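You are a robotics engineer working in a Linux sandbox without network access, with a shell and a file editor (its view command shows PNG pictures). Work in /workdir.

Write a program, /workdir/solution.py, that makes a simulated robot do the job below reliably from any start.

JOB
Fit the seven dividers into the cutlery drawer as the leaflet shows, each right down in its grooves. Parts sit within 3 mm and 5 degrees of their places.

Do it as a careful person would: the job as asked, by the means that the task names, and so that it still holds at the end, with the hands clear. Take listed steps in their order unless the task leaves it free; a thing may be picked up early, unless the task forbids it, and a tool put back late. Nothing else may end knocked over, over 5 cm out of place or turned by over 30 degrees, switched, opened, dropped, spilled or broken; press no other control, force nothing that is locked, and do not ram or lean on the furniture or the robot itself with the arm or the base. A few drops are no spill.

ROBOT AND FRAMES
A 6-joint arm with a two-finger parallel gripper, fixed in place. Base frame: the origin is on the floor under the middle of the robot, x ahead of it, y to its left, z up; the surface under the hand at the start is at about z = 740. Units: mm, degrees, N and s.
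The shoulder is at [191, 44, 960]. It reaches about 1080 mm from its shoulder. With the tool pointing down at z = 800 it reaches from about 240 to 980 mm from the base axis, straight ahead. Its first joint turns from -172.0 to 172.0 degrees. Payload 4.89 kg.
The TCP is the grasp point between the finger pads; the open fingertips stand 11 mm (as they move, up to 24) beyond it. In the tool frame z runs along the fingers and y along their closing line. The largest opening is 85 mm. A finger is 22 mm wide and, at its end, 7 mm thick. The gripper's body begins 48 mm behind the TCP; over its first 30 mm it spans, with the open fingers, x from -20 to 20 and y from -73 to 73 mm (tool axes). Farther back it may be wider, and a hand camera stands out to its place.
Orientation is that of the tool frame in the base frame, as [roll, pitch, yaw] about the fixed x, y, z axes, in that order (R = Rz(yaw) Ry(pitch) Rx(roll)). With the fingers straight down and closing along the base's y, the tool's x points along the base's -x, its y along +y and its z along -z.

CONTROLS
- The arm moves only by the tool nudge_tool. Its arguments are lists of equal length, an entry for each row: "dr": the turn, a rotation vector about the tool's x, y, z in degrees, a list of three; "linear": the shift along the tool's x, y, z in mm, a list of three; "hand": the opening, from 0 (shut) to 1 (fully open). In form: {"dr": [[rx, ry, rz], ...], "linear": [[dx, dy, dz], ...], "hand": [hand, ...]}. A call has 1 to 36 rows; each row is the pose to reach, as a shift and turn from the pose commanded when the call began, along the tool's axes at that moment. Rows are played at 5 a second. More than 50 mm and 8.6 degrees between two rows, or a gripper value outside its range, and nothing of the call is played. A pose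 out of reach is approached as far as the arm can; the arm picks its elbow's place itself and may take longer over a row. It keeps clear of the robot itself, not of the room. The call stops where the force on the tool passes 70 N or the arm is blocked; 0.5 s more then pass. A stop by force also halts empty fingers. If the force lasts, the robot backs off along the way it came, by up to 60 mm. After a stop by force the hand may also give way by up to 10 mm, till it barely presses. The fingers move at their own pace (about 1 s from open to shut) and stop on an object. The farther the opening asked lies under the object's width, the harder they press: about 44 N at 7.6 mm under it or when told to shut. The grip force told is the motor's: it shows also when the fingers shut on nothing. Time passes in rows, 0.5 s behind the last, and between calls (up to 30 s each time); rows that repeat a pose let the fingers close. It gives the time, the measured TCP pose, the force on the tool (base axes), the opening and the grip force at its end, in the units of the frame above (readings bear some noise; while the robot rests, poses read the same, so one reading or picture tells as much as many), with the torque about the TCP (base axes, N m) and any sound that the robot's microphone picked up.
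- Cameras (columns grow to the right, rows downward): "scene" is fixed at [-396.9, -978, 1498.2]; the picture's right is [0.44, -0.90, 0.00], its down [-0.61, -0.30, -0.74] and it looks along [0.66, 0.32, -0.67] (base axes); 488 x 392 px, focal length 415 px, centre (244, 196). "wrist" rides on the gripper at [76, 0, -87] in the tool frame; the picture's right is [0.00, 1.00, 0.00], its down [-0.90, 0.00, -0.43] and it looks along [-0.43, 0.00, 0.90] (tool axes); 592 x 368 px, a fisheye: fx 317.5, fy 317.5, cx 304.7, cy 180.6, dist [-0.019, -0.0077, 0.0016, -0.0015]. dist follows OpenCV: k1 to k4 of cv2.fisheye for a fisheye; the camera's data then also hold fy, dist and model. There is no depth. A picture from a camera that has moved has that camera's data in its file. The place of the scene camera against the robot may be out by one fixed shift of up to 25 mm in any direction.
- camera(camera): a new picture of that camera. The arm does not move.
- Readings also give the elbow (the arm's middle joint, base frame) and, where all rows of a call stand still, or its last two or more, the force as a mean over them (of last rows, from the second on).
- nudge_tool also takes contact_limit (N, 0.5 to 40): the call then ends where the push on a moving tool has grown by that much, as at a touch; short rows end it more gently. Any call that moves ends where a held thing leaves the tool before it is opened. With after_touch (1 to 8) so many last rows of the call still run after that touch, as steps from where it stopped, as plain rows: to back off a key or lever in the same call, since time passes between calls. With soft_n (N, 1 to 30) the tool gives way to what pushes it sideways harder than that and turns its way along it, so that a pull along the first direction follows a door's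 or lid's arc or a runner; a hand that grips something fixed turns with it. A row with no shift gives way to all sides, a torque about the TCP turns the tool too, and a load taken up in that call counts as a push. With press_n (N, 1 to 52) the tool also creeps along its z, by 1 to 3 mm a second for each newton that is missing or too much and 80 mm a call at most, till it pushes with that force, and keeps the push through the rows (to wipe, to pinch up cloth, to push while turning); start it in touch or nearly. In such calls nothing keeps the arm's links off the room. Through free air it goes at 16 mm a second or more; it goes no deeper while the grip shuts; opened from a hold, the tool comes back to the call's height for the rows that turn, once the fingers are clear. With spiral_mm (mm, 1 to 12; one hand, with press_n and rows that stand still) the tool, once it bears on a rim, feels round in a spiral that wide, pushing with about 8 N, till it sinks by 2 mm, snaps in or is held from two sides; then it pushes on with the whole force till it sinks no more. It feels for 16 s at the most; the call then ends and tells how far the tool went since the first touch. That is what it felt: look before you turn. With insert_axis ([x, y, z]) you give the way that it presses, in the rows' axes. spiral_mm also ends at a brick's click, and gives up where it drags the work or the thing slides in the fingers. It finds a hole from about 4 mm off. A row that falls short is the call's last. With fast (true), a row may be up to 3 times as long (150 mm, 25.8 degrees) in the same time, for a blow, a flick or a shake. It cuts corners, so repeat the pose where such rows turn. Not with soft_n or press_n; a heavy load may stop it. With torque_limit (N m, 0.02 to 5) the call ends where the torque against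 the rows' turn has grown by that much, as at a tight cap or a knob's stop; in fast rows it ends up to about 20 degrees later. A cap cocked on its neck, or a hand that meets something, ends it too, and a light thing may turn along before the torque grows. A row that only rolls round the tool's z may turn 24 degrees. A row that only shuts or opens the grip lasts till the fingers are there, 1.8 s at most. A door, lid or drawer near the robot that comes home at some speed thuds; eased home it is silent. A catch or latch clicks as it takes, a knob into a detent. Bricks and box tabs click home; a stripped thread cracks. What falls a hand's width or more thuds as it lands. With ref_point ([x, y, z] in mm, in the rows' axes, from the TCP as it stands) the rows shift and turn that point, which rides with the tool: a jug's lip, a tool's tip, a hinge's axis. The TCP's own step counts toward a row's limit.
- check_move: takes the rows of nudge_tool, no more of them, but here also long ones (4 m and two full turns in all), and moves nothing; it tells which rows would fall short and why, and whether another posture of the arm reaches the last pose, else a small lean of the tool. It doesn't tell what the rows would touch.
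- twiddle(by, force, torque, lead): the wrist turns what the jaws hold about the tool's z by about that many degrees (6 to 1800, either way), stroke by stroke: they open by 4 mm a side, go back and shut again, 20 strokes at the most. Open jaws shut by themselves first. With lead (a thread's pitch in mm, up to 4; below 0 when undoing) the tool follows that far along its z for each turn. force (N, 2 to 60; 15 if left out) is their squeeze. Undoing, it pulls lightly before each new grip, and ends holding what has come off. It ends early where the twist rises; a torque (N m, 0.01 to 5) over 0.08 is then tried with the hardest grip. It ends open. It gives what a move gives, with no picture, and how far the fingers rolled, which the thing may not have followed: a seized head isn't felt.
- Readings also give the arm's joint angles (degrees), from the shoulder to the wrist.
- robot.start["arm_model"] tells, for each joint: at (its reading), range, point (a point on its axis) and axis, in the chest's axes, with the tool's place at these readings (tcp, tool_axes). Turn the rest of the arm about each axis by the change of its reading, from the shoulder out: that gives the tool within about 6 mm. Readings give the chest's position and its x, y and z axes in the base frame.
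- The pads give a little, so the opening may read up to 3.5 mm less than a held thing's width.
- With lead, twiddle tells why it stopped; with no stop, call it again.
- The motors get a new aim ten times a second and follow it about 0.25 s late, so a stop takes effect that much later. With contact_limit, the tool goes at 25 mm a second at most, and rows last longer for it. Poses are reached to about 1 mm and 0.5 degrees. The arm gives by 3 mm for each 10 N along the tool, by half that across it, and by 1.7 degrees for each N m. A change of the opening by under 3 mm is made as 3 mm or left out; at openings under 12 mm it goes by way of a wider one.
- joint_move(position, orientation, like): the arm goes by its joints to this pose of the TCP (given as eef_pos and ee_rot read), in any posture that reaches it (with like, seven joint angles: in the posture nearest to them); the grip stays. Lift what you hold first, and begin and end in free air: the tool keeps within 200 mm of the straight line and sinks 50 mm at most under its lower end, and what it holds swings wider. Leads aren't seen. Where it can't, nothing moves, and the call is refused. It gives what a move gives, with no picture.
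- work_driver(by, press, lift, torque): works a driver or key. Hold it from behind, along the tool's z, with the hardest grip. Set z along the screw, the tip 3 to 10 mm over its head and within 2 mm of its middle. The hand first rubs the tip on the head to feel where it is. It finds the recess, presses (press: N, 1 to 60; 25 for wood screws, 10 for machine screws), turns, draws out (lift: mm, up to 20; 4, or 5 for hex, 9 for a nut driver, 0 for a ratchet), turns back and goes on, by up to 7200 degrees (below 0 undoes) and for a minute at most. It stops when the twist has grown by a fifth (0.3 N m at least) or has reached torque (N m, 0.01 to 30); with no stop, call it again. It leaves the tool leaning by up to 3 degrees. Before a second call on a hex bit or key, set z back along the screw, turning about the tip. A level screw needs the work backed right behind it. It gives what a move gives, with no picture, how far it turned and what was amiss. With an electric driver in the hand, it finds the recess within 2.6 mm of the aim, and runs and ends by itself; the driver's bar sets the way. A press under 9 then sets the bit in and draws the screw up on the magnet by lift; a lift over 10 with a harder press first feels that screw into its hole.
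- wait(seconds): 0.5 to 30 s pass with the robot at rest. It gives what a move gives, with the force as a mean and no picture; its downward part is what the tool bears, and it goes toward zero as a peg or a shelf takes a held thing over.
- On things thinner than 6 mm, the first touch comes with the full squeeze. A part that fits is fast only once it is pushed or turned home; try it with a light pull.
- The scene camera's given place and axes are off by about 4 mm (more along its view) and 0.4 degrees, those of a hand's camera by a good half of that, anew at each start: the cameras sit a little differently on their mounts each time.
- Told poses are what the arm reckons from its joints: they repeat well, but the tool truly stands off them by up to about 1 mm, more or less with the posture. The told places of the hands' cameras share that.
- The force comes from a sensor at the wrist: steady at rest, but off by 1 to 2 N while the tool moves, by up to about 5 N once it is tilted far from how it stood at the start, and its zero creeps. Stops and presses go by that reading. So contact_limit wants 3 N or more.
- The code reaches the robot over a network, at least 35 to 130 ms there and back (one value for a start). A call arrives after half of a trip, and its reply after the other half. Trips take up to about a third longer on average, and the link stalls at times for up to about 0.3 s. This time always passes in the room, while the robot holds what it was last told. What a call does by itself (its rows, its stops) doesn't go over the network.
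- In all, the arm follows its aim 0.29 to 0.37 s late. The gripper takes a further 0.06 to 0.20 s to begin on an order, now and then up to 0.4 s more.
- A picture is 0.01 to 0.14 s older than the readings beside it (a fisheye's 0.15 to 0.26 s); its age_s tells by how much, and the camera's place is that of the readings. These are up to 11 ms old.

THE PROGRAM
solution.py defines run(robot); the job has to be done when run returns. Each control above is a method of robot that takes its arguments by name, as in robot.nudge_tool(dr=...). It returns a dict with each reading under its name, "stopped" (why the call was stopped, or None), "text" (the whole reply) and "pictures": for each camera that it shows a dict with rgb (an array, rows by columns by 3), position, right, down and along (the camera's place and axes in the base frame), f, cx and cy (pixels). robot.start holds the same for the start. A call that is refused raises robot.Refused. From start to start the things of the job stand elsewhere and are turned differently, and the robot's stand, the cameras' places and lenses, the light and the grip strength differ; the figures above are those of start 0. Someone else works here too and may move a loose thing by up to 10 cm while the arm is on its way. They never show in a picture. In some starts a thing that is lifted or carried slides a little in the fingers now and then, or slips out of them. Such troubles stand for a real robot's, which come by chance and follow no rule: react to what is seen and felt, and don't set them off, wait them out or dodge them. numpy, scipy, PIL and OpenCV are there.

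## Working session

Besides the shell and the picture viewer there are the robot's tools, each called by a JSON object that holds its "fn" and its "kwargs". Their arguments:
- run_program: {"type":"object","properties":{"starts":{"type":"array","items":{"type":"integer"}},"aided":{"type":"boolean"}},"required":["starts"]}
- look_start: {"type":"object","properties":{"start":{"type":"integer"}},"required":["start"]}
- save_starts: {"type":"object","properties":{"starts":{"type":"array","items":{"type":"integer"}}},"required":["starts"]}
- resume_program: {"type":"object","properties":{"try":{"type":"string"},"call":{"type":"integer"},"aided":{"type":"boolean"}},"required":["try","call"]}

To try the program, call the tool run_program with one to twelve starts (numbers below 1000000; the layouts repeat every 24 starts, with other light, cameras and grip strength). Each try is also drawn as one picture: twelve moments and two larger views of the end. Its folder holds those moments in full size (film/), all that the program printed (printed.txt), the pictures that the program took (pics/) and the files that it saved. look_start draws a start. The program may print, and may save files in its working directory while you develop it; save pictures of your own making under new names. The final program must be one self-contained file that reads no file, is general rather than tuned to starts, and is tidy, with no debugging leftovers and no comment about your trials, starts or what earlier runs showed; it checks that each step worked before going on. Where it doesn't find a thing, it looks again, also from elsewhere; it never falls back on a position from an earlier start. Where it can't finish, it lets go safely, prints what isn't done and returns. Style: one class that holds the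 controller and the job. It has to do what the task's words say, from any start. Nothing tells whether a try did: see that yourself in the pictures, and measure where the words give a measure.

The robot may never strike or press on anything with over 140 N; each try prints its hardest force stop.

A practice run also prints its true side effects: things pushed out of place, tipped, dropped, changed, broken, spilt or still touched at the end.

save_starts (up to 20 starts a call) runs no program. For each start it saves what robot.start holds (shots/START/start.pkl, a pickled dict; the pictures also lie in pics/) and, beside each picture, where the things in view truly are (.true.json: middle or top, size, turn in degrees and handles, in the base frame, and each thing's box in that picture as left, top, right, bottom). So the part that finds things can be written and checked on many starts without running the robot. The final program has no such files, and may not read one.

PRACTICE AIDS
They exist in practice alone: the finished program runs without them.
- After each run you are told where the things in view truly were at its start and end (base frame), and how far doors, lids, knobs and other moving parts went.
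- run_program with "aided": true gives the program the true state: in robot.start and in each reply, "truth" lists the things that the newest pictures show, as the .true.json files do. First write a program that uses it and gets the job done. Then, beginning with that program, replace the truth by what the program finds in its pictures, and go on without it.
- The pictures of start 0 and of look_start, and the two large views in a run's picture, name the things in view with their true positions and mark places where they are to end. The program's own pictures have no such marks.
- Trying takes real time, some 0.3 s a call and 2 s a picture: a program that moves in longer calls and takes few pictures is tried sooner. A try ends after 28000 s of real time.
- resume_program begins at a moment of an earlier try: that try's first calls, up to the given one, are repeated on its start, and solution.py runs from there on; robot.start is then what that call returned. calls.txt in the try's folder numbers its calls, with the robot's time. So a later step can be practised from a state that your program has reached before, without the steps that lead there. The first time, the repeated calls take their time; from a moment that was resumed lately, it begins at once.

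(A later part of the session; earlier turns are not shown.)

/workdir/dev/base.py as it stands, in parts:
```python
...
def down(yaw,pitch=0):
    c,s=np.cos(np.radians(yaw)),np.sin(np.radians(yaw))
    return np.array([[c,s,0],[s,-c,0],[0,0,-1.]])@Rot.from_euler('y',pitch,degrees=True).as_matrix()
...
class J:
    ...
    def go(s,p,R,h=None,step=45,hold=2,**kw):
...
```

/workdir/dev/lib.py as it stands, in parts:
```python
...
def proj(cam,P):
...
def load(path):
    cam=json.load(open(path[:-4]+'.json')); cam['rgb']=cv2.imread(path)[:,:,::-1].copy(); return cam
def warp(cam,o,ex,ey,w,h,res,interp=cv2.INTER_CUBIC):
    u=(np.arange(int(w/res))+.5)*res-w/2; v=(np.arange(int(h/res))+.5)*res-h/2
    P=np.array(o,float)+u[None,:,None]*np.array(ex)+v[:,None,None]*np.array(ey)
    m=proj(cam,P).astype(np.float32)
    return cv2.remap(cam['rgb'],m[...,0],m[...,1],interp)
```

View /workdir/dev/a.png

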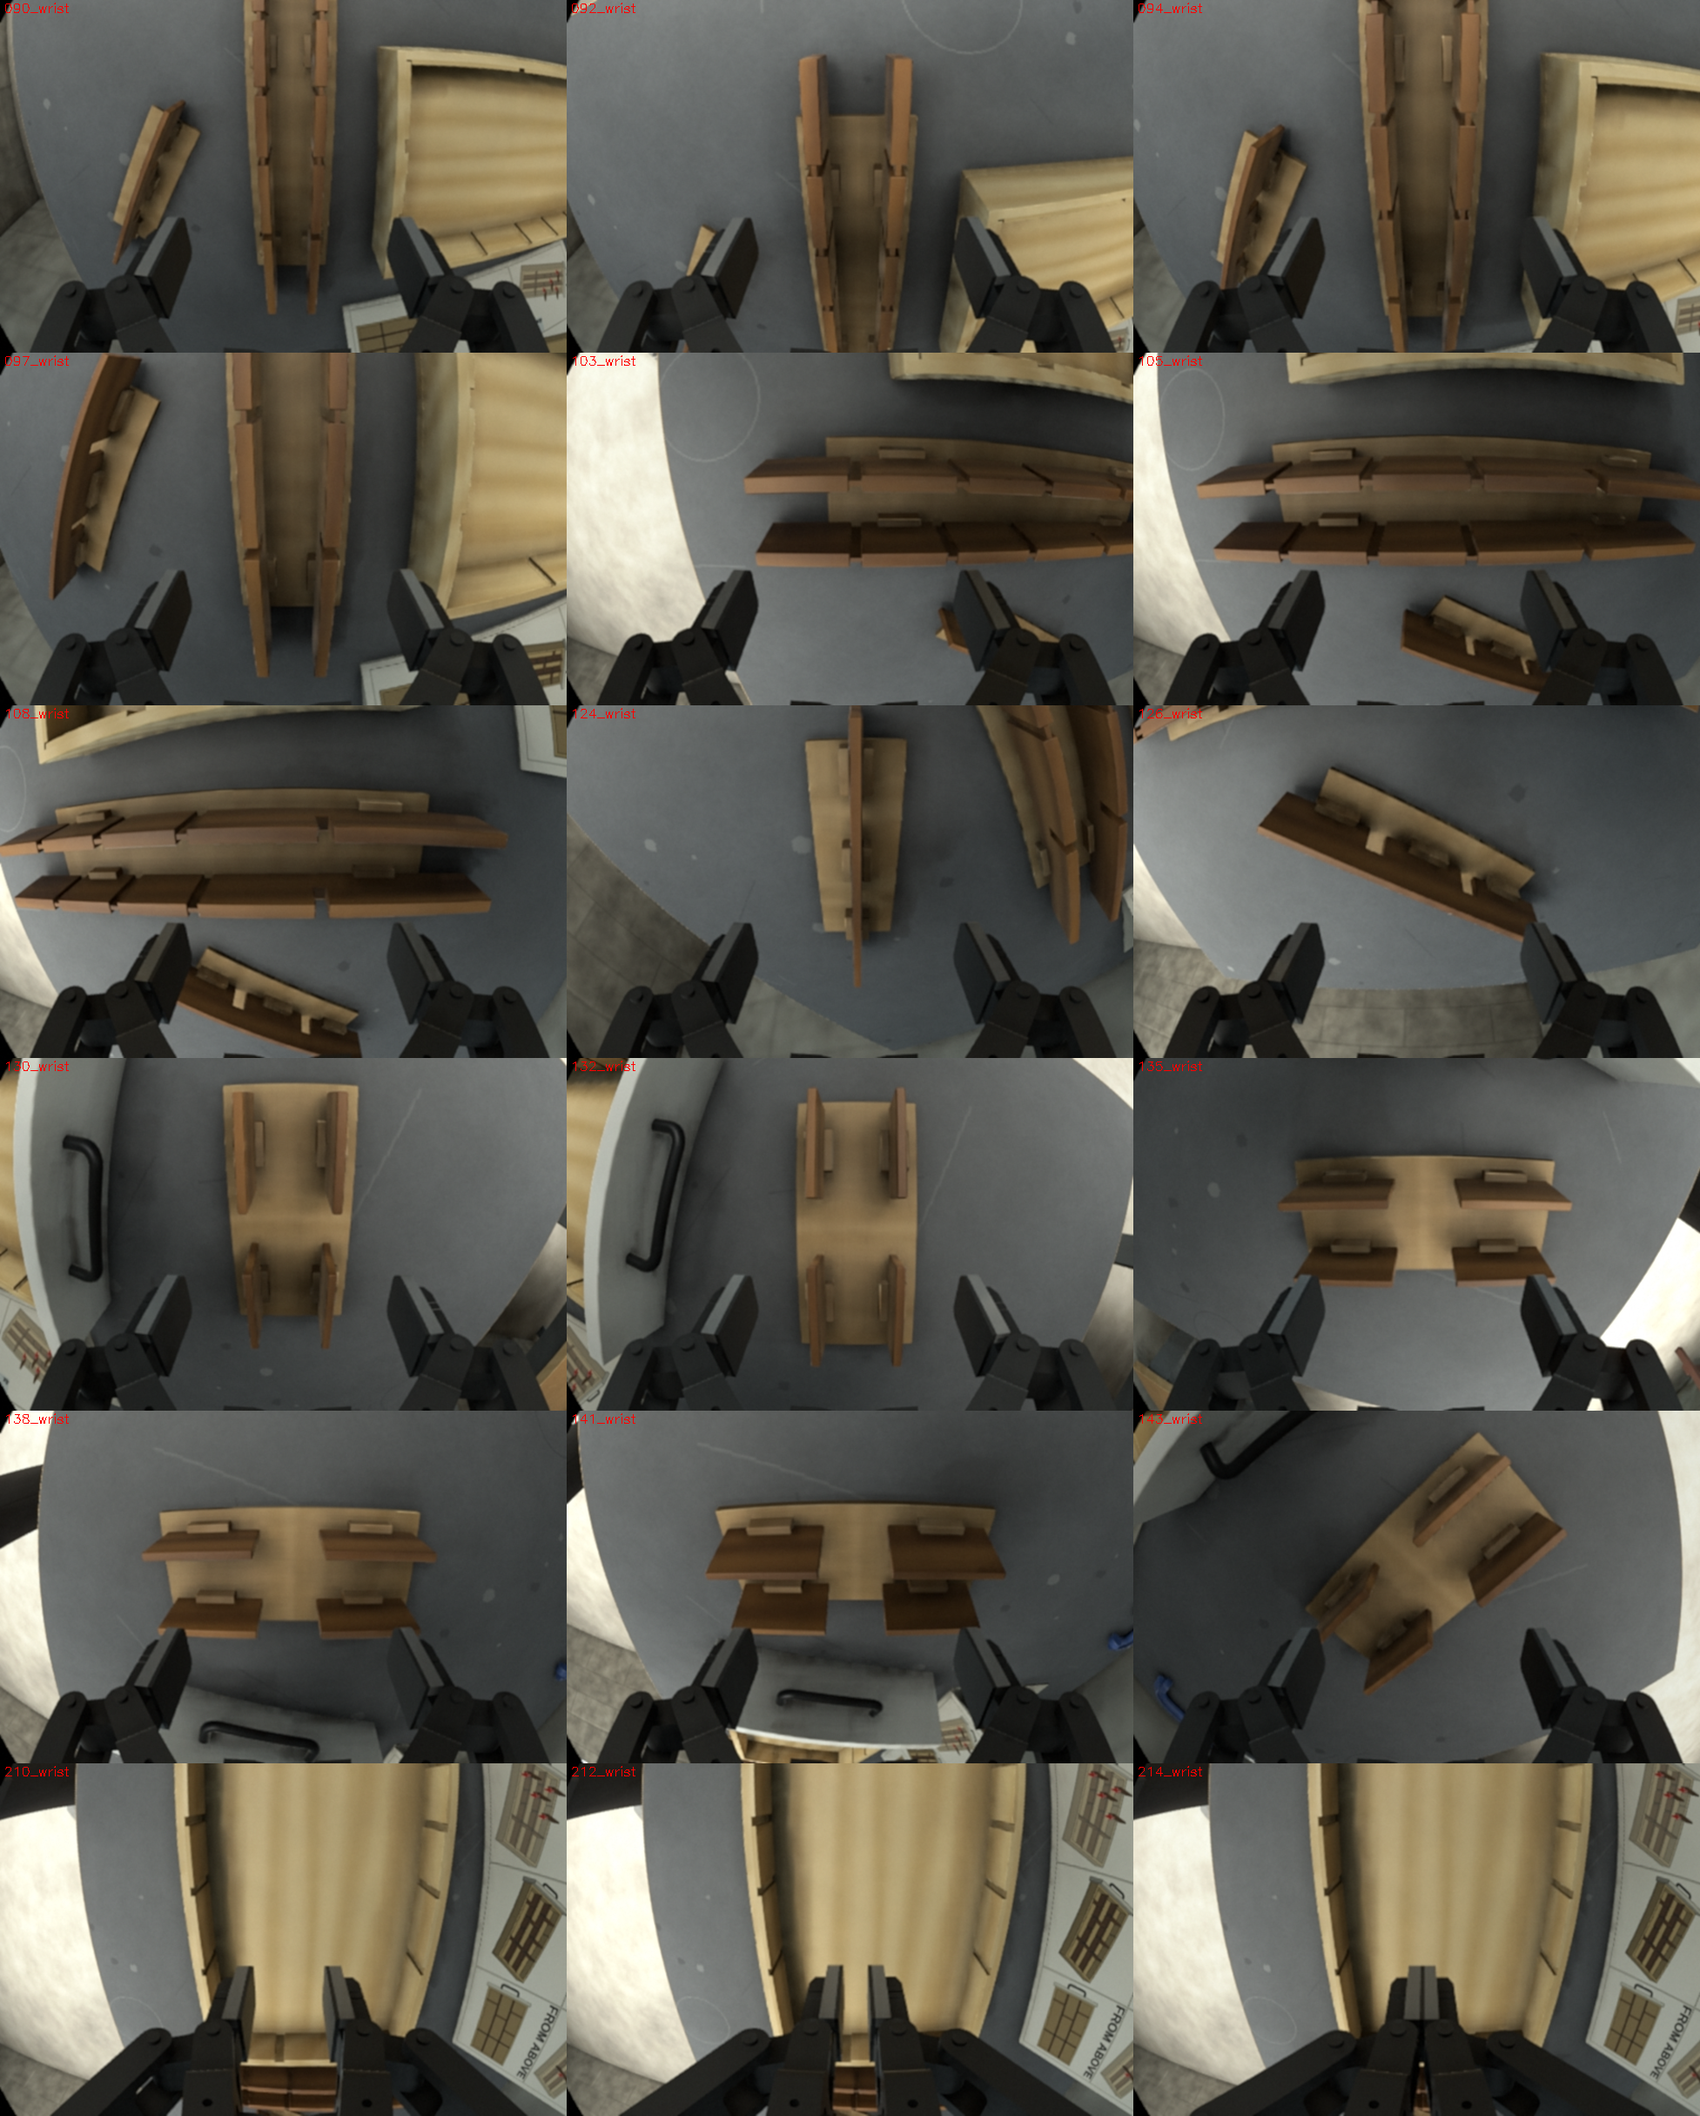

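View /workdir/dev/b.png

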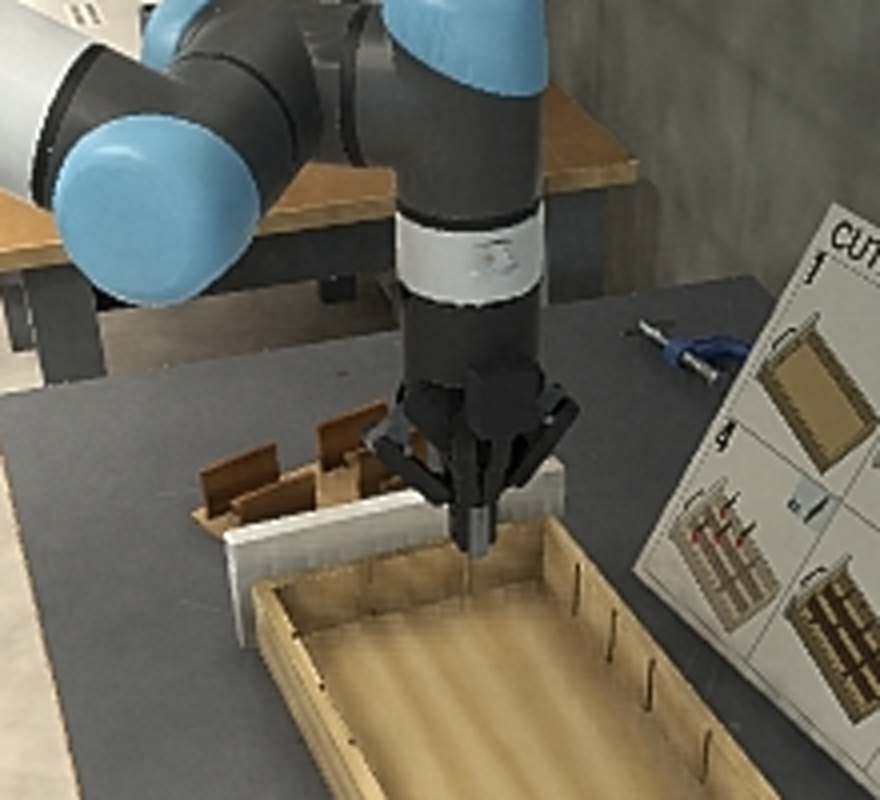

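```bash
cd /workdir; cat > dev/ba.py <<'E'
import sys; sys.path.insert(0,'dev')
from lib import *
from scipy.optimize import least_squares
from scipy.ndimage import map_coordinates
import glob
G0=dict(xi0=-190,xi1=190,yi=105,yo=117,xo1=202,xp0=-202,xp1=-220,yp=128,zr=798,zp=835,g0=-130,g1=-70,g2=-10,g3=70,gw=8,gd=4,ey=37,ew=12,ed=4,zf=748)
def segs(g):
    S=[];z=g['zr'];N=[]
    def add(a,b,n): S.append((a,b));N.append(n)
    gs=[g['g0'],g['g1'],g['g2'],g['g3']];h=g['gw']/2
    for s in (1,-1):
        add((g['xp0'],s*g['yo'],z),(g['xo1'],s*g['yo'],z),'yo')
        xs=[g['xi0']]+[x+d for x in gs for d in(-h,h)]+[g['xi1']]
        for i in range(0,10,2): add((xs[i],s*g['yi'],z),(xs[i+1],s*g['yi'],z),'yi')
        for x in gs:
            add((x-h,s*(g['yi']+g['gd']),z),(x+h,s*(g['yi']+g['gd']),z),'gd')
            for d in (-h,h):
                add((x+d,s*g['yi'],z),(x+d,s*g['yi'],g['zf']+8),'gv')
                add((x+d,s*g['yi'],z),(x+d,s*(g['yi']+g['gd']),z),'gs')
        add((g['xp0'],s*g['yp'],g['zp']),(g['xp1'],s*g['yp'],g['zp']),'yp')
    add((g['xo1'],-g['yo'],z),(g['xo1'],g['yo'],z),'xo')
    for x in (g['xp0'],g['xp1']): add((x,-g['yp'],g['zp']),(x,g['yp'],g['zp']),'xp')
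    add((g['xp0'],-g['yo'],z),(g['xp0'],g['yo'],z),'xpb')
    h=g['ew']/2;ys=[-g['yi'],-g['ey']-h,-g['ey']+h,g['ey']-h,g['ey']+h,g['yi']]
    for x,s in ((g['xi0'],-1),(g['xi1'],1)):
        for i in (0,2,4): add((x,ys[i],z),(x,ys[i+1],z),'xi')
        for i in (1,3): add((x+s*g['ed'],ys[i],z),(x+s*g['ed'],ys[i+1],z),'ed')
        for i in (1,2,3,4): add((x,ys[i],z),(x,ys[i],g['zf']+8),'ev')
    return np.array(S,float),N
BOX=np.array([[[-202,105.3,740],[202,117,797.7]],[[-202,-117,740],[202,-105.3,797.7]],[[190.3,-117,740],[202,117,797.7]],[[-202,-117,740],[-190.3,117,797.7]],[[-219.7,-127.7,740],[-202.3,127.7,834.7]]])
def occl(P,c,B):
    d=c-P; inv=1/np.where(abs(d)<1e-9,1e-9,d)
    t0=(B[None,:,0]-P[:,None])*inv[:,None];t1=(B[None,:,1]-P[:,None])*inv[:,None]
    lo=np.minimum(t0,t1).max(2);hi=np.maximum(t0,t1).min(2)
    return ((hi>lo)&(hi>1e-3)&(lo<1)).any(1)
FM=np.zeros((368,592),np.uint8)
cv2.fillPoly(FM,[np.array([[0,310],[60,282],[115,282],[165,220],[202,220],[208,300],[200,355],[395,355],[398,220],[432,220],[482,282],[545,282],[592,330],[592,368],[0,368]])],1)
def measure(img,uv,n,R):
    t=np.stack([-n[:,1],n[:,0]],1); s=np.arange(-R-1,R+1.01,0.25)
    pts=uv[:,None,None]+s[None,:,None,None]*n[:,None,None]+np.array([-1,0,1.])[None,None,:,None]*t[:,None,None]
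    m=pts.reshape(len(uv),-1,2).astype(np.float32)
    pr=cv2.remap(img,m[...,0],m[...,1],cv2.INTER_CUBIC).reshape(len(uv),len(s),3,3).mean(2)
    g=np.linalg.norm(pr[:,6:]-pr[:,:-6],axis=2); s=s[3:-3]
    pk=(g[:,1:-1]>=g[:,2:])&(g[:,1:-1]>g[:,:-2])
    k=np.argmax(g[:,1:-1]*pk*np.exp(-(s[1:-1]/R)**2),1)+1; i=np.arange(len(uv))
    a,b,c=g[i,k-1],g[i,k],g[i,k+1]
    return s[k]+0.25*0.5*(a-c)/(a-2*b+c-1e-9), b*pk[i,k-1]
def adj(cam,h,e):
    # h: mount error in camera axes (t, rotvec deg) ; e: arm error in base axes
    A=np.stack([cam['right'],cam['down'],cam['along']],1); u,_,v=np.linalg.svd(A);A=u@v
    p=np.array(cam['position'])+A@h[:3]+e[:3]
    A=Rot.from_rotvec(e[3:],degrees=True).as_matrix()@A@Rot.from_rotvec(h[3:6],degrees=True).as_matrix()
    return dict(cam,position=p,right=A[:,0],down=A[:,1],along=A[:,2],f=cam['f']*(1+h[6]/100),fy=cam['fy']*(1+h[6]/100),cx=cam['cx']+h[7],cy=cam['cy']+h[8])
def world(P,q):
    c,s=np.cos(np.radians(q[2])),np.sin(np.radians(q[2]))
    return P@np.array([[c,s,0],[-s,c,0],[0,0,1]])+[q[0],q[1],0]
def local(p,q):
    return world(np.array(p)-[q[0],q[1],0],[0,0,-q[2]])
def run(cams,q,segs,G0,BOX,fixed,h0=np.zeros(9),hs=(3,3,3,.4,.4,.4,.5,1,1),es=(.4,.4,.4,.03,.03,.03),Rs=(4,3,2,1.5),sp=3):
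    keys=[k for k in G0 if k not in fixed]; nk=len(keys)
    x=np.r_[q,[G0[k] for k in keys],h0,np.zeros(6*len(cams))]
    def un(x): return x[:3],dict(G0,**dict(zip(keys,x[3:3+nk]))),x[3+nk:12+nk],x[12+nk:].reshape(-1,6)
    x0=x.copy(); sig=np.r_[100,100,100,[5]*nk,hs,np.tile(es,len(cams))]
    for R in Rs:
        q,g,h,e=un(x);S,N=segs(g);L=np.linalg.norm(S[:,1]-S[:,0],axis=1)
        idx=np.concatenate([[i]*max(1,int(l/sp)-1) for i,l in enumerate(L)]);fr=np.concatenate([(np.arange(max(1,int(l/sp)-1))+1)/(max(1,int(l/sp)-1)+1) for l in L])
        pts=lambda S:S[idx,0]+(S[idx,1]-S[idx,0])*fr[:,None]
        obs=[]
        for k,c in enumerate(cams):
            cc=adj(c,h,e[k]);P=pts(S);uv=proj(cc,world(P,q));t=proj(cc,world(P+(S[idx,1]-S[idx,0])/L[idx,None],q))-uv
            ln=np.linalg.norm(t,axis=1);t/=ln[:,None]+1e-9;n=np.stack([-t[:,1],t[:,0]],1)
            ok=(uv[:,0]>6)&(uv[:,0]<585)&(uv[:,1]>6)&(uv[:,1]<361)&~occl(P,local(cc['position'],q),BOX)&(ln>0.45)
            ok[ok]&=FM[uv[ok,1].astype(int),uv[ok,0].astype(int)]==0
            w=np.where(ok)[0]
            d,s=measure(c['rgb'].astype(np.float32),uv[w],n[w],R);gd=s>12;w=w[gd]
            obs.append((w,uv[w]+n[w]*d[gd,None],n[w],np.minimum(s[gd]/50,1)))
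        def res(x,ks=None):
            q,g,h,e=un(x);P=world(pts(segs(g)[0]),q)
            return [((proj(adj(cams[k],h,e[k]),P[obs[k][0]])-obs[k][1])*obs[k][2]).sum(1) for k in (ks or range(len(cams)))]
        for it in range(4):
            r0=res(x);r=np.concatenate(r0);off=np.r_[0,np.cumsum([len(a) for a in r0])];Jm=np.zeros((len(r),len(x)))
            for i in range(len(x)):
                y=x.copy();y[i]+=1e-3
                if i<12+nk: Jm[:,i]=(np.concatenate(res(y))-r)/1e-3
                else:
                    k=(i-12-nk)//6;Jm[off[k]:off[k+1],i]=(res(y,[k])[0]-r0[k])/1e-3
            w=np.concatenate([o[3] for o in obs])**2/(1+(r/(R/5))**2)**2/0.6**2
            x=x-np.linalg.solve(Jm.T@(Jm*w[:,None])+np.diag(1/sig**2),Jm.T@(w*r)+(x-x0)/sig**2)
        print(R,len(r),'med',np.median(abs(r)))
    q,g,h,e=un(x);names=np.array(N)[idx][np.concatenate([o[0] for o in obs])]
    print('q',q.round(2),'\nh',h.round(2));print({k:round(float(v),2) for k,v in g.items()});print('arm err rms',e.std(0).round(3))
    print({n:(int((names==n).sum()),round(float(np.median(abs(r[names==n]))),2)) for n in set(N) if (names==n).any()})
    return q,g,h,e
if __name__=='__main__':
    cams=[load(f) for f in sorted(glob.glob('runs/005_start0/pics/0*_wrist.png'))][1:33]
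    q,g,h,e=run(cams,[355,-621.6,-131.2],segs,G0,BOX,['xo1','zf'])
    np.set_printoptions(suppress=True,linewidth=150)
    print(np.c_[[c['position'] for c in cams],e].round(2)[:24])
    pickle.dump((q,g,h),open('dev/ba0.pkl','wb'))
E
time python3 dev/ba.py
```

```text
4 17659 med 0.2427074268480546
3 16923 med 0.19551435785421528
2 16807 med 0.18940514386139654
1.5 16154 med 0.18173150711051822
q [ 355.52 -620.07 -131.22] 
h [ 1.38  0.65 -1.88  0.04 -0.01  0.1   0.05 -0.32 -0.12]
{'xi0': -189.68, 'xi1': 190.46, 'yi': 105.42, 'yo': 116.87, 'xo1': 202.0, 'xp0': -201.78, 'xp1': -219.47, 'yp': 127.75, 'zr': 799.58, 'zp': 834.58, 'g0': -129.71, 'g1': -69.72, 'g2': -9.8, 'g3': 70.22, 'gw': 7.67, 'gd': 3.39, 'ey': 36.64, 'ew': 11.66, 'ed': 3.48, 'zf': 748.0}
arm err rms [0.133 0.111 0.144 0.005 0.005 0.012]
{'yo': (4459, 0.13), 'gs': (303, 0.25), 'xp': (1392, 0.14), 'gv': (1981, 0.22), 'ed': (104, 0.19), 'gd': (148, 0.19), 'yp': (31, 0.1), 'ev': (1281, 0.33), 'xi': (1336, 0.18), 'xpb': (758, 0.6), 'xo': (1085, 0.17), 'yi': (3276, 0.22)}
[[ 258.5  -537.2  1068.8    -0.01    0.08    0.04   -0.01   -0.01   -0.  ]
 [ 320.7  -590.1  1053.4     0.1     0.13    0.11    0.      0.      0.01]
 [ 353.3  -446.5   979.2     0.11    0.01   -0.18    0.01   -0.     -0.  ]
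 [ 443.8  -525.    978.7    -0.32    0.05    0.19    0.      0.     -0.  ]
 [ 268.   -544.1   979.     -0.1    -0.26   -0.22   -0.01    0.     -0.01]
 [ 358.6  -623.    978.9     0.25    0.2     0.03    0.01   -0.01    0.  ]
 [ 169.7  -657.8   979.1    -0.16   -0.01   -0.02   -0.      0.     -0.01]
 [ 260.3  -736.3   979.1     0.19    0.22    0.08    0.     -0.      0.01]
 [ 439.8  -523.6  1068.3     0.04   -0.17   -0.06   -0.     -0.      0.01]
 [ 386.4  -585.6  1053.7    -0.06   -0.04   -0.35    0.     -0.     -0.  ]
 [ 449.   -422.9   969.6    -0.     -0.15   -0.04   -0.     -0.     -0.  ]
 [ 539.6  -501.    968.9     0.07    0.13   -0.21    0.     -0.      0.  ]
 [ 363.1  -520.8   969.2    -0.03   -0.09    0.1    -0.     -0.01    0.01]
 [ 454.2  -599.    969.5    -0.11    0.06    0.06    0.      0.      0.01]
 [ 265.4  -633.3   969.2    -0.21   -0.05   -0.01   -0.     -0.     -0.01]
 [ 355.7  -711.9   969.     -0.19    0.03    0.01    0.      0.      0.01]
 [ 271.3  -717.5  1068.3     0.04    0.05    0.04    0.     -0.01    0.02]
 [ 324.3  -656.2  1053.     -0.02    0.09    0.11   -0.      0.     -0.  ]
 [ 342.1  -544.8   969.4     0.14   -0.07    0.18   -0.01   -0.01    0.01]
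 [ 433.1  -623.1   969.4     0.01   -0.05   -0.18   -0.     -0.      0.  ]
 [ 257.   -642.7   969.3     0.02   -0.11    0.11   -0.01    0.      0.01]
 [ 347.9  -721.4   968.8     0.04    0.08   -0.11    0.     -0.     -0.  ]
 [ 158.7  -755.7   969.7    -0.09   -0.09    0.3    -0.     -0.01    0.01]
 [ 249.5  -834.6   969.2    -0.03    0.04   -0.13   -0.      0.      0.01]]
real	0m3.655s
user	0m5.414s
sys	0m0.216s
```

```bash
cd /workdir; cat > dev/ba2.py <<'E'
import sys; sys.path.insert(0,'dev')
from ba import *
q0,g0,h=pickle.load(open('dev/ba0.pkl','rb'))
L=lambda ns:[load('runs/005_start0/pics/%03d_wrist.png'%i) for i in ns]
def lsegs(g):
    S=[];N=[];z=g['z']
    def add(a,b,n): S.append((a,b));N.append(n)
    gs=[g['g0'],g['g1'],g['g2'],g['g3']];t=g['t']/2;l=g['l']/2
    ws=[g['gw']]*3+[g['nw']]
    xs=[-l]+[x+d*w/2 for x,w in zip(gs,ws) for d in(-1,1)]+[l]
    for s in (1,-1):
        for i in range(0,10,2): add((xs[i],s*t,z),(xs[i+1],s*t,z),'top')
        for i in (1,3,5): add((xs[i],s*(t-g['gd']),z),(xs[i+1],s*(t-g['gd']),z),'gd')
        for i in range(10): add((xs[i],s*t,z),(xs[i],s*t,z-(20 if i in(7,8) else 32)),'v')
    for i in (0,7,8,9): add((xs[i],-t,z),(xs[i],t,z),'end')
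    return np.array(S,float),N
def psegs(g):
    S=[];N=[];z=g['z'];t=g['t']/2;l=g['l']/2
    def add(a,b,n): S.append((a,b));N.append(n)
    for s in (1,-1):
        add((-l,s*t,z),(l,s*t,z),'top'); add((s*l,-t,z),(s*l,t,z),'end')
        for x in (-l,l): add((x,s*t,z),(x,s*t,z-36),'v')
    return np.array(S,float),N
hs=[1e-3]*9
cams=L([90,92,94,97,101,103,105,108,113,115,118,120])
for c,dy in (((167,-813),-48),((132,-846),48)):
    ql,gl,_,_=run(cams,[c[0],c[1],-46],lsegs,dict(z=792,g0=-130,g1=-70,g2=-10,g3=70,t=10,l=385,gw=7.6,nw=7.6,gd=3),np.array([[[-192,-4.7,746],[192,4.7,791.5]],[[-192,dy-5,746],[192,dy+5,792]]]),[],h,hs,(.15,.15,.15,.01,.01,.01),sp=1.5,Rs=(3,2,1.5,1.5))
run(L([124,126,90,94,97,108]),[57,-966,-78],psegs,dict(z=792,t=6,l=214),np.array([[[-106.5,-2.7,746],[106.5,2.7,791.5]]]),[],h,hs,(.15,.15,.15,.01,.01,.01),sp=1.5,Rs=(3,2,1.5,1.5))
for c in ((551,-285),(650,-331),(528,-333),(627,-380)):
  run(L([130,132,135,138,141,143]),[*c,-25],psegs,dict(z=792,t=6,l=69),np.array([[[-34,-2.7,746],[34,2.7,791.5]]]),[],h,hs,(.15,.15,.15,.01,.01,.01),sp=1.5,Rs=(3,2,1.5))
# zooms
def zoom(cams,q,x,y,z,w=40,hh=30):
    a=np.radians(q[2]);ex=np.array([np.cos(a),np.sin(a),0]);ey=np.array([-ex[1],ex[0],0])
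    out=[]
    for c in cams:
        im=warp(adj(c,h,np.zeros(6)),world(np.array([x,y,z]),q),ex,-ey,w,hh,0.1)[:,:,::-1].copy()
        for u in range(0,w*10+1,20): cv2.line(im,(u,0),(u,12 if (u-w*5)%100 else 25),(0,0,255))
        for u in range(-140,150,20): cv2.line(im,(0,hh*5+u),(12 if u%100 else 25,hh*5+u),(0,0,255))
        out.append(im)
    return np.hstack(out)
r=[zoom(L([94,105,108,115]),ql,-10,0,791.6),zoom(L([97,105,108,118]),ql,70,0,791.6),zoom(L([13,31,33,55]),q0,-10,-108,799.6),zoom(L([38,40,59,62]),q0,193,36.7,799.6)]
cv2.imwrite('dev/a.png',np.vstack(r))
E
python3 dev/ba2.py | grep -v -e '^[0-9.]* [0-9]* med' -e '^h ' -e '^arm'
```

```text
q [ 167.62 -811.78  -45.82] 
{'z': 791.66, 'g0': -130.51, 'g1': -70.79, 'g2': -10.18, 'g3': 69.59, 't': 9.56, 'l': 384.37, 'gw': 6.47, 'nw': 7.99, 'gd': 2.78}
{'gd': (183, 0.4), 'end': (155, 0.3), 'v': (1206, 0.26), 'top': (3416, 0.25)}
q [ 133.2  -845.41  -45.82] 
{'z': 791.34, 'g0': -130.8, 'g1': -70.43, 'g2': -10.25, 'g3': 69.57, 't': 9.42, 'l': 384.76, 'gw': 6.81, 'nw': 8.07, 'gd': 2.65}
{'gd': (49, 0.38), 'end': (103, 0.26), 'v': (1288, 0.34), 'top': (2740, 0.25)}Traceback (most recent call last):
  File "/workdir/dev/ba2.py", line 28, in <module>
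    run(L([124,126,90,94,97,108]),[57,-966,-78],psegs,dict(z=792,t=6,l=214),np.array([[[-106.5,-2.7,746],[106.5,2.7,791.5]]]),[],h,hs,(.15,.15,.15,.01,.01,.01),sp=1.5,Rs=(3,2,1.5,1.5))
    ~~~^^^^^^^^^^^^^^^^^^^^^^^^^^^^^^^^^^^^^^^^^^^^^^^^^^^^^^^^^^^^^^^^^^^^^^^^^^^^^^^^^^^^^^^^^^^^^^^^^^^^^^^^^^^^^^^^^^^^^^^^^^^^^^^^^^^^^^^^^^^^^^^^^^^^^^^^^^^^^^^^^^^^^^^^^^^^^^^^^
  File "/workdir/dev/ba.py", line 75, in run
    d,s=measure(c['rgb'].astype(np.float32),uv[w],n[w],R);gd=s>12;w=w[gd]
        ~~~~~~~^^^^^^^^^^^^^^^^^^^^^^^^^^^^^^^^^^^^^^^^^^
  File "/workdir/dev/ba.py", line 41, in measure
    m=pts.reshape(len(uv),-1,2).astype(np.float32)
      ~~~~~~~~~~~^^^^^^^^^^^^^^
ValueError: cannot reshape array of size 0 into shape (0,newaxis,2)
```

View /workdir/dev/a.png

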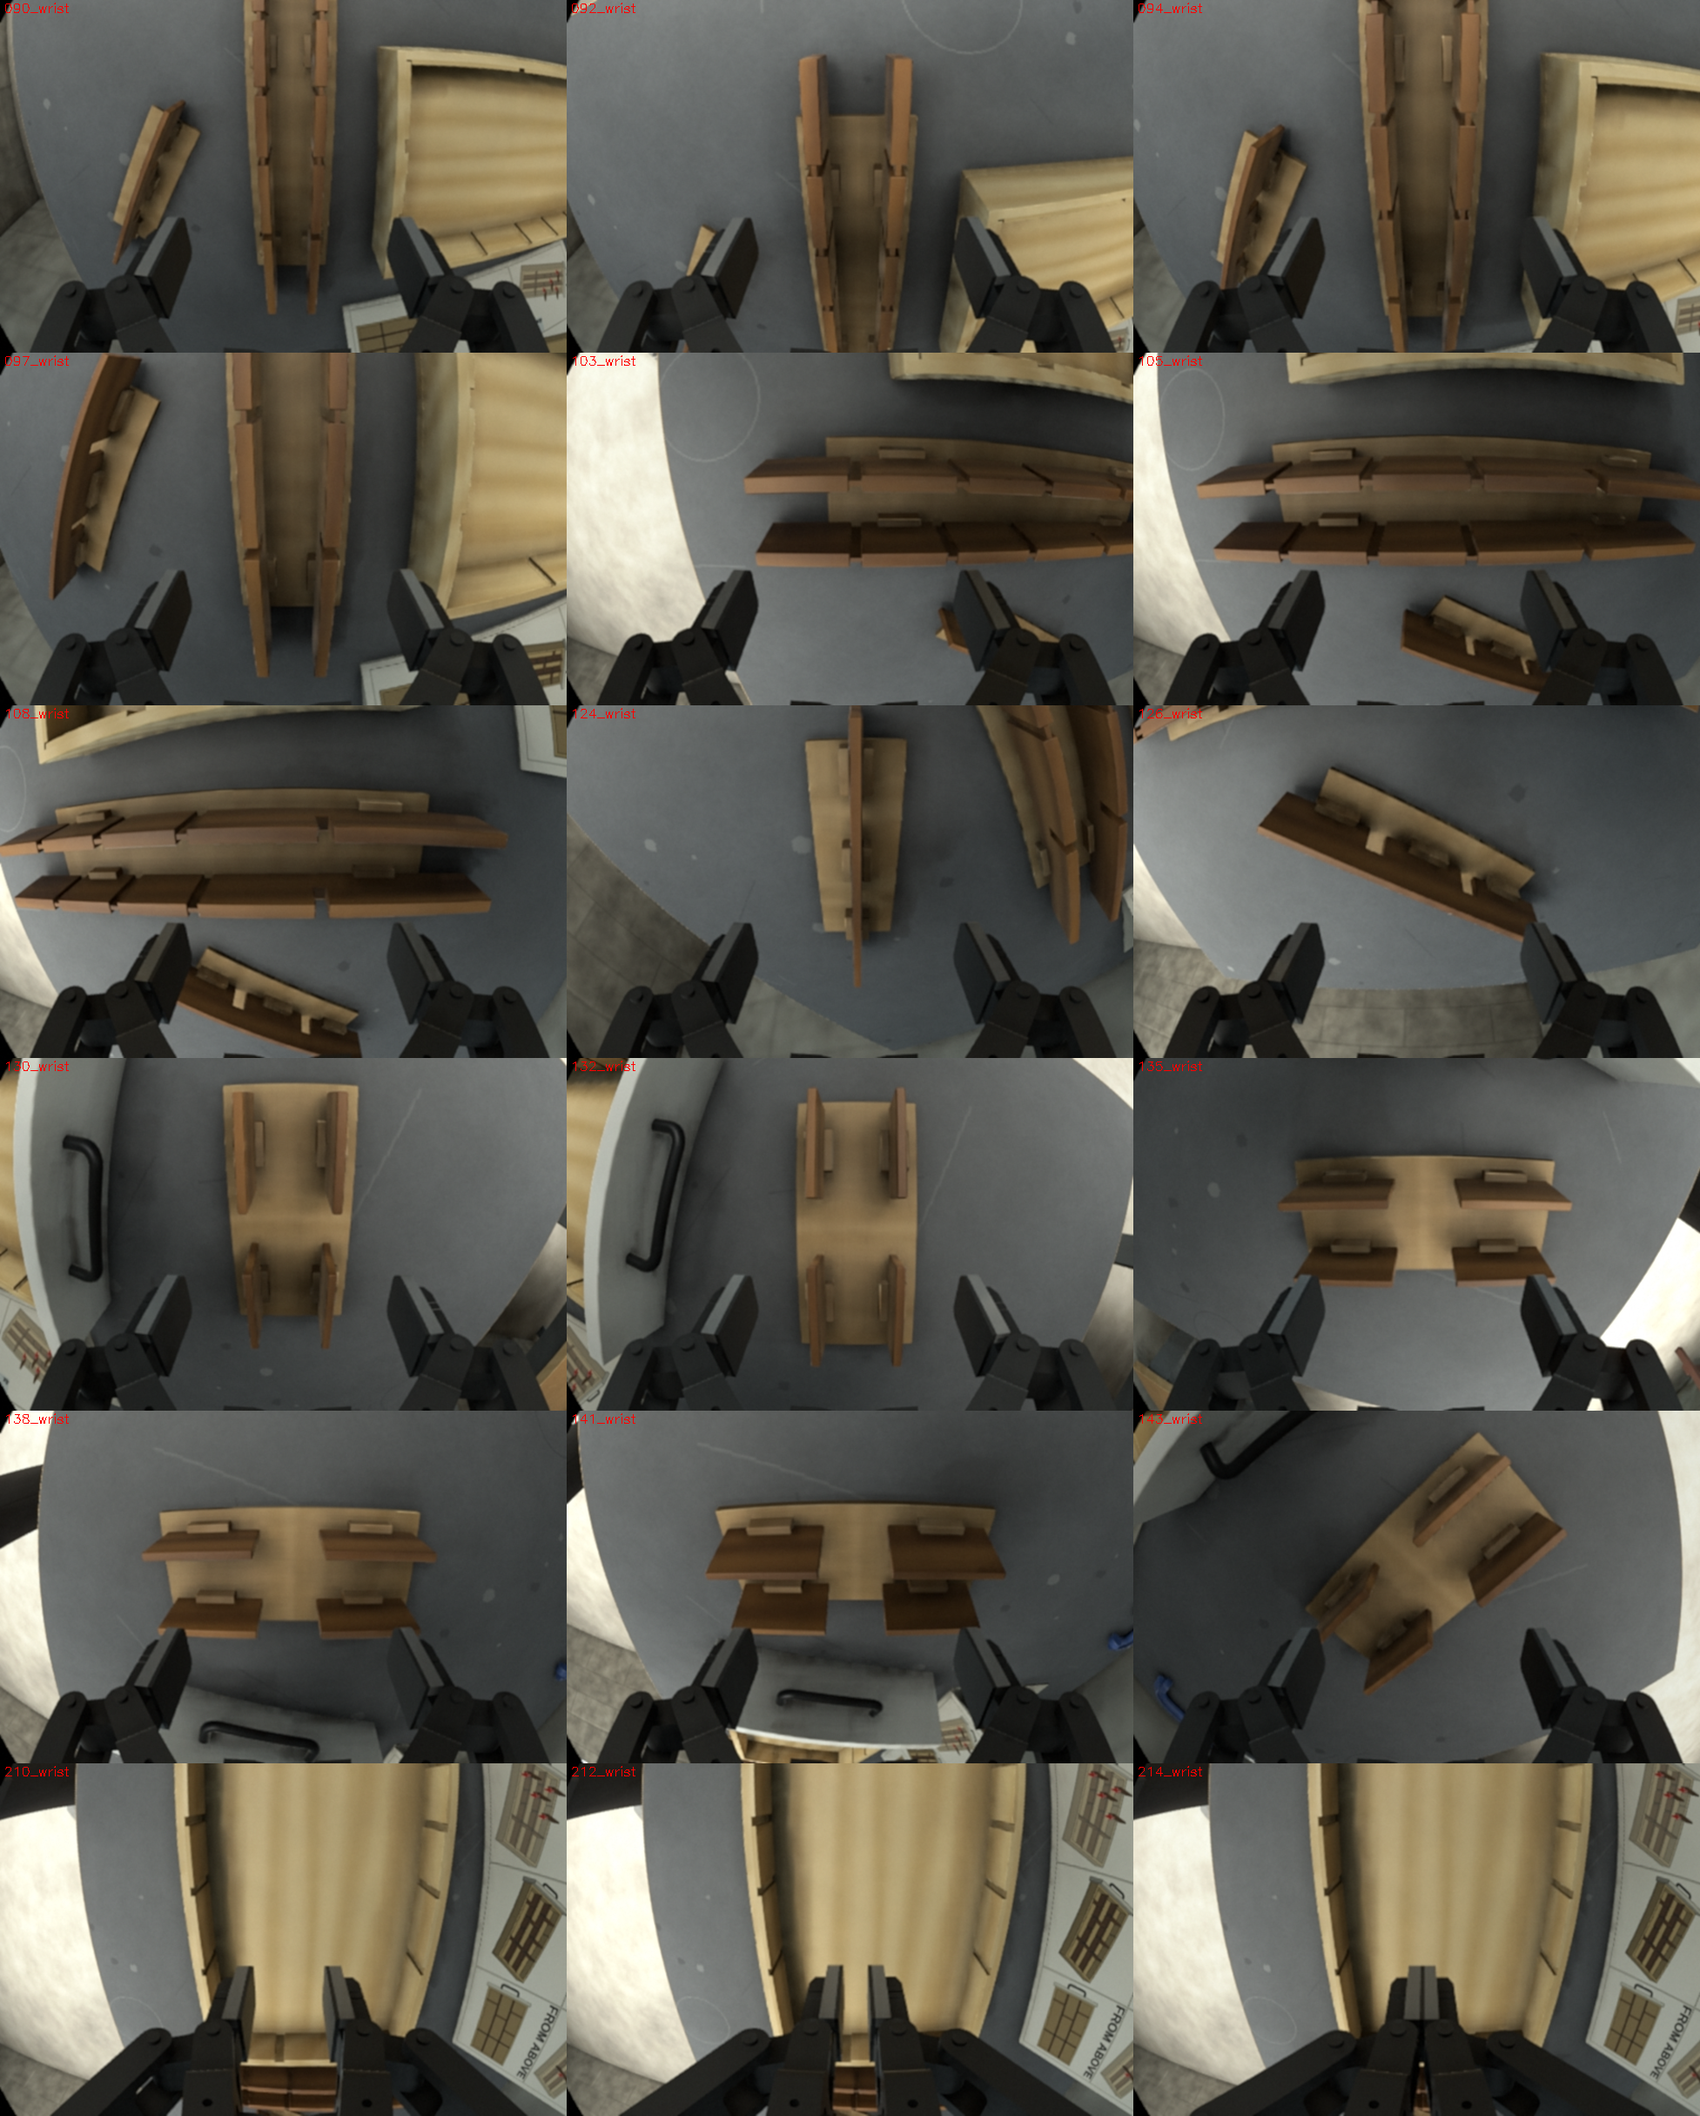

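```bash
cd /workdir; sed -i 's/L(\[124,126,90,94,97,108\])/L([124,126,90,97])/' dev/ba2.py; rm dev/a.png; python3 dev/ba2.py 2>&1| grep -v -e '^[0-9.]* [0-9]* med' -e '^h ' -e '^arm' | tail -15 | cut -c1-200
```

```text
q [  57.8  -965.25  -77.99] 
{'z': 791.36, 't': 5.58, 'l': 213.21}
{'v': (126, 0.13), 'end': (9, 0.3), 'top': (1077, 0.22)}
q [ 551.54 -283.43  -25.24] 
{'z': 791.51, 't': 5.08, 'l': 69.17}
{'v': (274, 0.27), 'end': (22, 0.34), 'top': (465, 0.2)}
q [ 650.83 -330.08  -25.17] 
{'z': 791.52, 't': 4.99, 'l': 68.37}
{'v': (224, 0.28), 'end': (19, 0.17), 'top': (385, 0.19)}
q [ 528.29 -332.35  -25.03] 
{'z': 791.61, 't': 5.19, 'l': 68.42}
{'v': (191, 0.21), 'end': (20, 0.52), 'top': (421, 0.23)}
q [ 627.37 -379.33  -24.95] 
{'z': 790.87, 't': 6.37, 'l': 68.73}
{'v': (233, 0.41), 'end': (14, 0.45), 'top': (237, 0.24)}
```

View /workdir/dev/a.png

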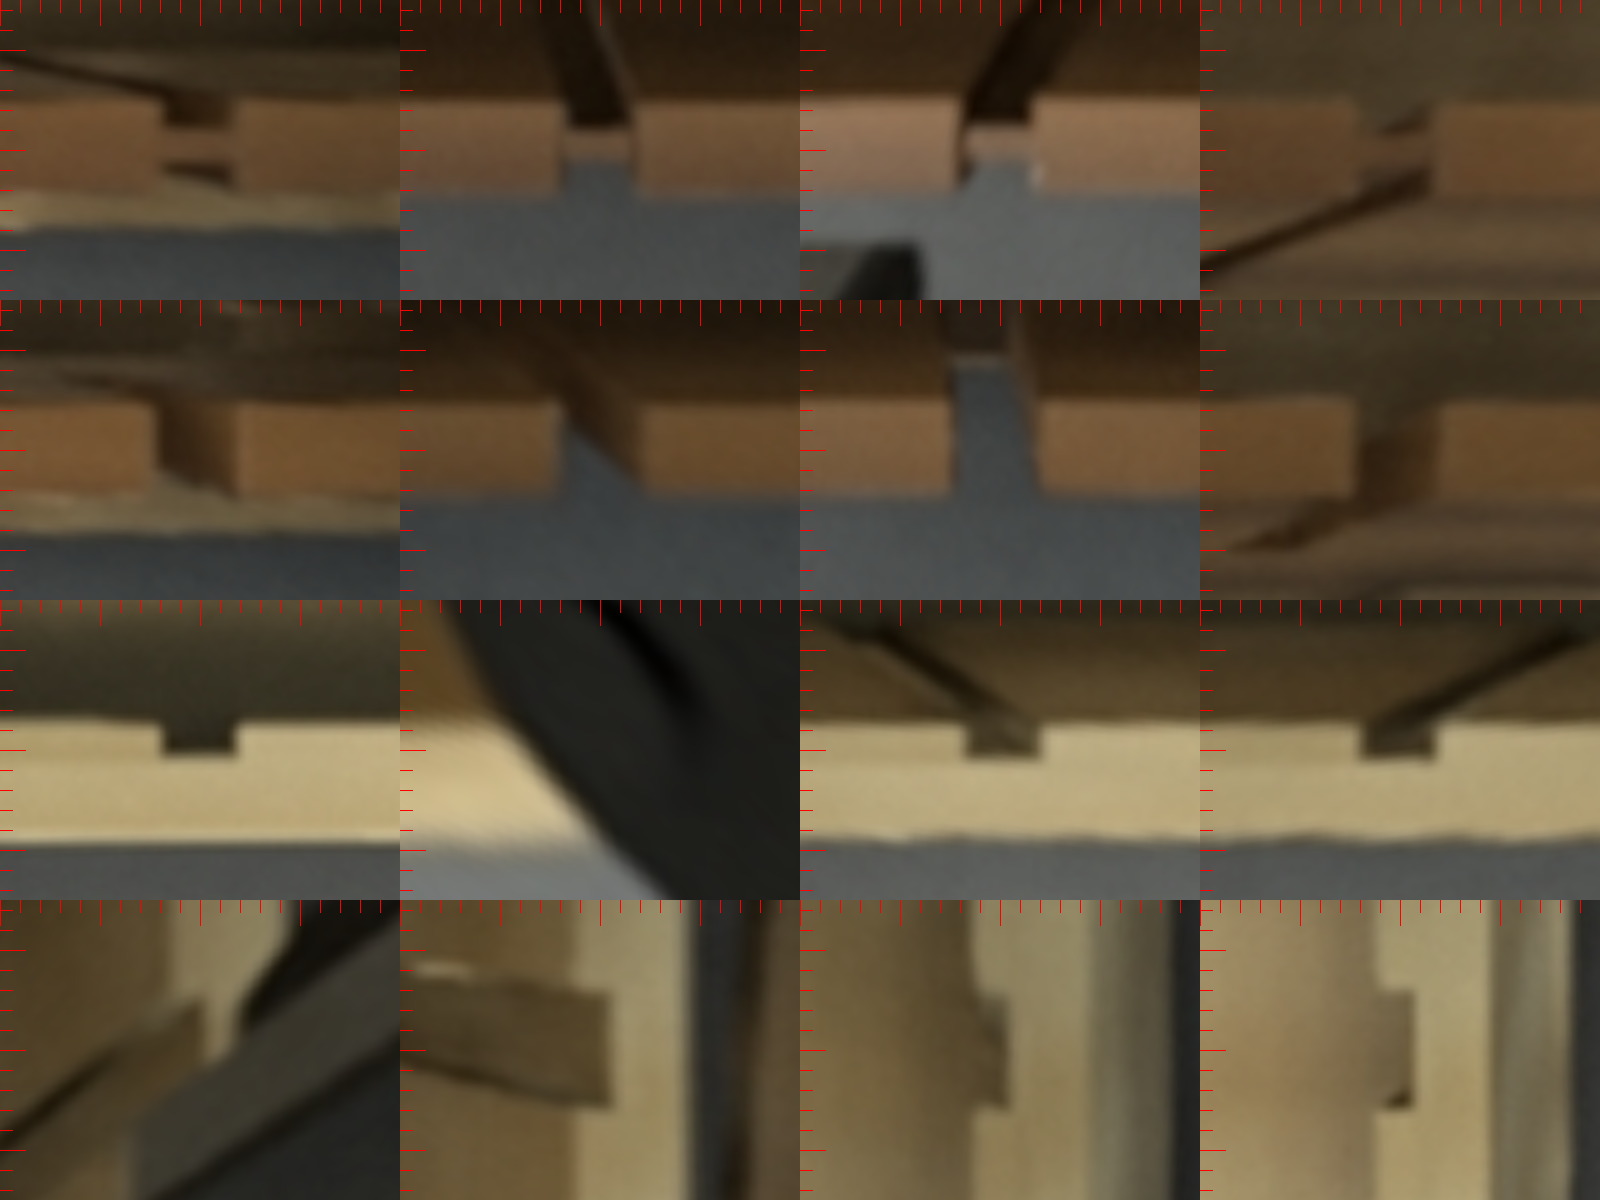

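```bash
cd /workdir
cat dev/base.py > solution.py; cat >> solution.py <<'E'
def run(robot):
    j=J(robot); log=[]
    def rec(tag,p,R,**kw):
        j.go(p,R,hold=1,quiet=True,**kw); o=j.o
        log.append((tag,np.array(p),R,o['eef_pos'],o['ee_rot'],o['joint angles']))
    R=down(115); p=np.array([340,-600,950.])
    rec('s',p,R)
    for name,d in (('x',[1,0,0]),('y',[0,1,0]),('z',[0,0,1])):
        for k in range(16): p=p+np.array(d)*0.25; rec(name,p,R)
        for k in range(10): p=p-np.array(d)*0.25; rec('-'+name,p,R)
    for k in range(12): p=p+[0,0,-3.3]; rec('dz',p,R)
    for k in range(12): p=p+[0,0,3.3]; rec('dz',p,R,contact_limit=10)
    for ax in 'xyz':
        for k in range(10): R=R@Rot.from_euler(ax,0.125,degrees=True).as_matrix(); rec('r'+ax,p,R)
        for k in range(10): R=R@Rot.from_euler(ax,-0.125,degrees=True).as_matrix(); rec('-r'+ax,p,R)
    for k in range(12):
        rec('a',p+[0,0,20],R); rec('b',p,R)
    for k in range(12): p=p+[.25,0,0]; rec('soft',p,R,soft_n=20)
    for k in range(12): p=p+[.25,0,0]; rec('fast',p,R,fast=True)
    rng=np.random.default_rng(0)
    for k in range(10):
        q=p+rng.uniform(-8,8,3); Q=down(115+rng.uniform(-3,3))
        o=robot.joint_move(position=list(q),orientation=list(Rot.from_matrix(Q).as_euler('xyz',degrees=True)))
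        log.append(('jm',q,Q,o['eef_pos'],o['ee_rot'],o['joint angles']))
    pickle.dump(log,open('q.pkl','wb'))
E
```

```text
(no output)
```

{"fn": "run_program", "kwargs": {"starts": [1]}}

```text
start 1: the program ran to its end; ended at 248 s after 221 calls; force stops 0; side effects: none; picture: runs/006_start1/film.png
truly, at the start (base frame, mm): cutlery drawer middle [254.0, -661.0, 787.0], turned -131.0 degrees; long divider middle [72.0, -890.0, 769.0], turned -45.0 degrees; long divider middle [38.0, -924.0, 769.0], turned -45.0 degrees; cross divider middle [-58.0, -984.0, 769.0], turned -167.0 degrees; short divider middle [542.0, -385.0, 769.0], turned -153.0 degrees; short divider middle [593.0, -483.0, 769.0], turned -153.0 degrees; short divider middle [494.0, -410.0, 769.0], turned -153.0 degrees; short divider middle [545.0, -508.0, 769.0], turned -153.0 degrees; divider rack middle [544.0, -447.0, 749.0], turned -153.0 degrees
truly, at the end (base frame, mm): cutlery drawer middle [254.0, -661.0, 787.0], turned -131.0 degrees; long divider middle [72.0, -890.0, 769.0], turned -45.0 degrees; long divider middle [38.0, -924.0, 769.0], turned -45.0 degrees; cross divider middle [-58.0, -984.0, 769.0], turned -167.0 degrees; short divider middle [542.0, -385.0, 769.0], turned -153.0 degrees; short divider middle [593.0, -483.0, 769.0], turned -153.0 degrees; short divider middle [494.0, -410.0, 769.0], turned -153.0 degrees; short divider middle [545.0, -508.0, 769.0], turned -153.0 degrees; divider rack middle [544.0, -447.0, 749.0], turned -153.0 degrees; leaflet middle [470.0, -909.0, 873.0], turned -144.0 degrees
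```

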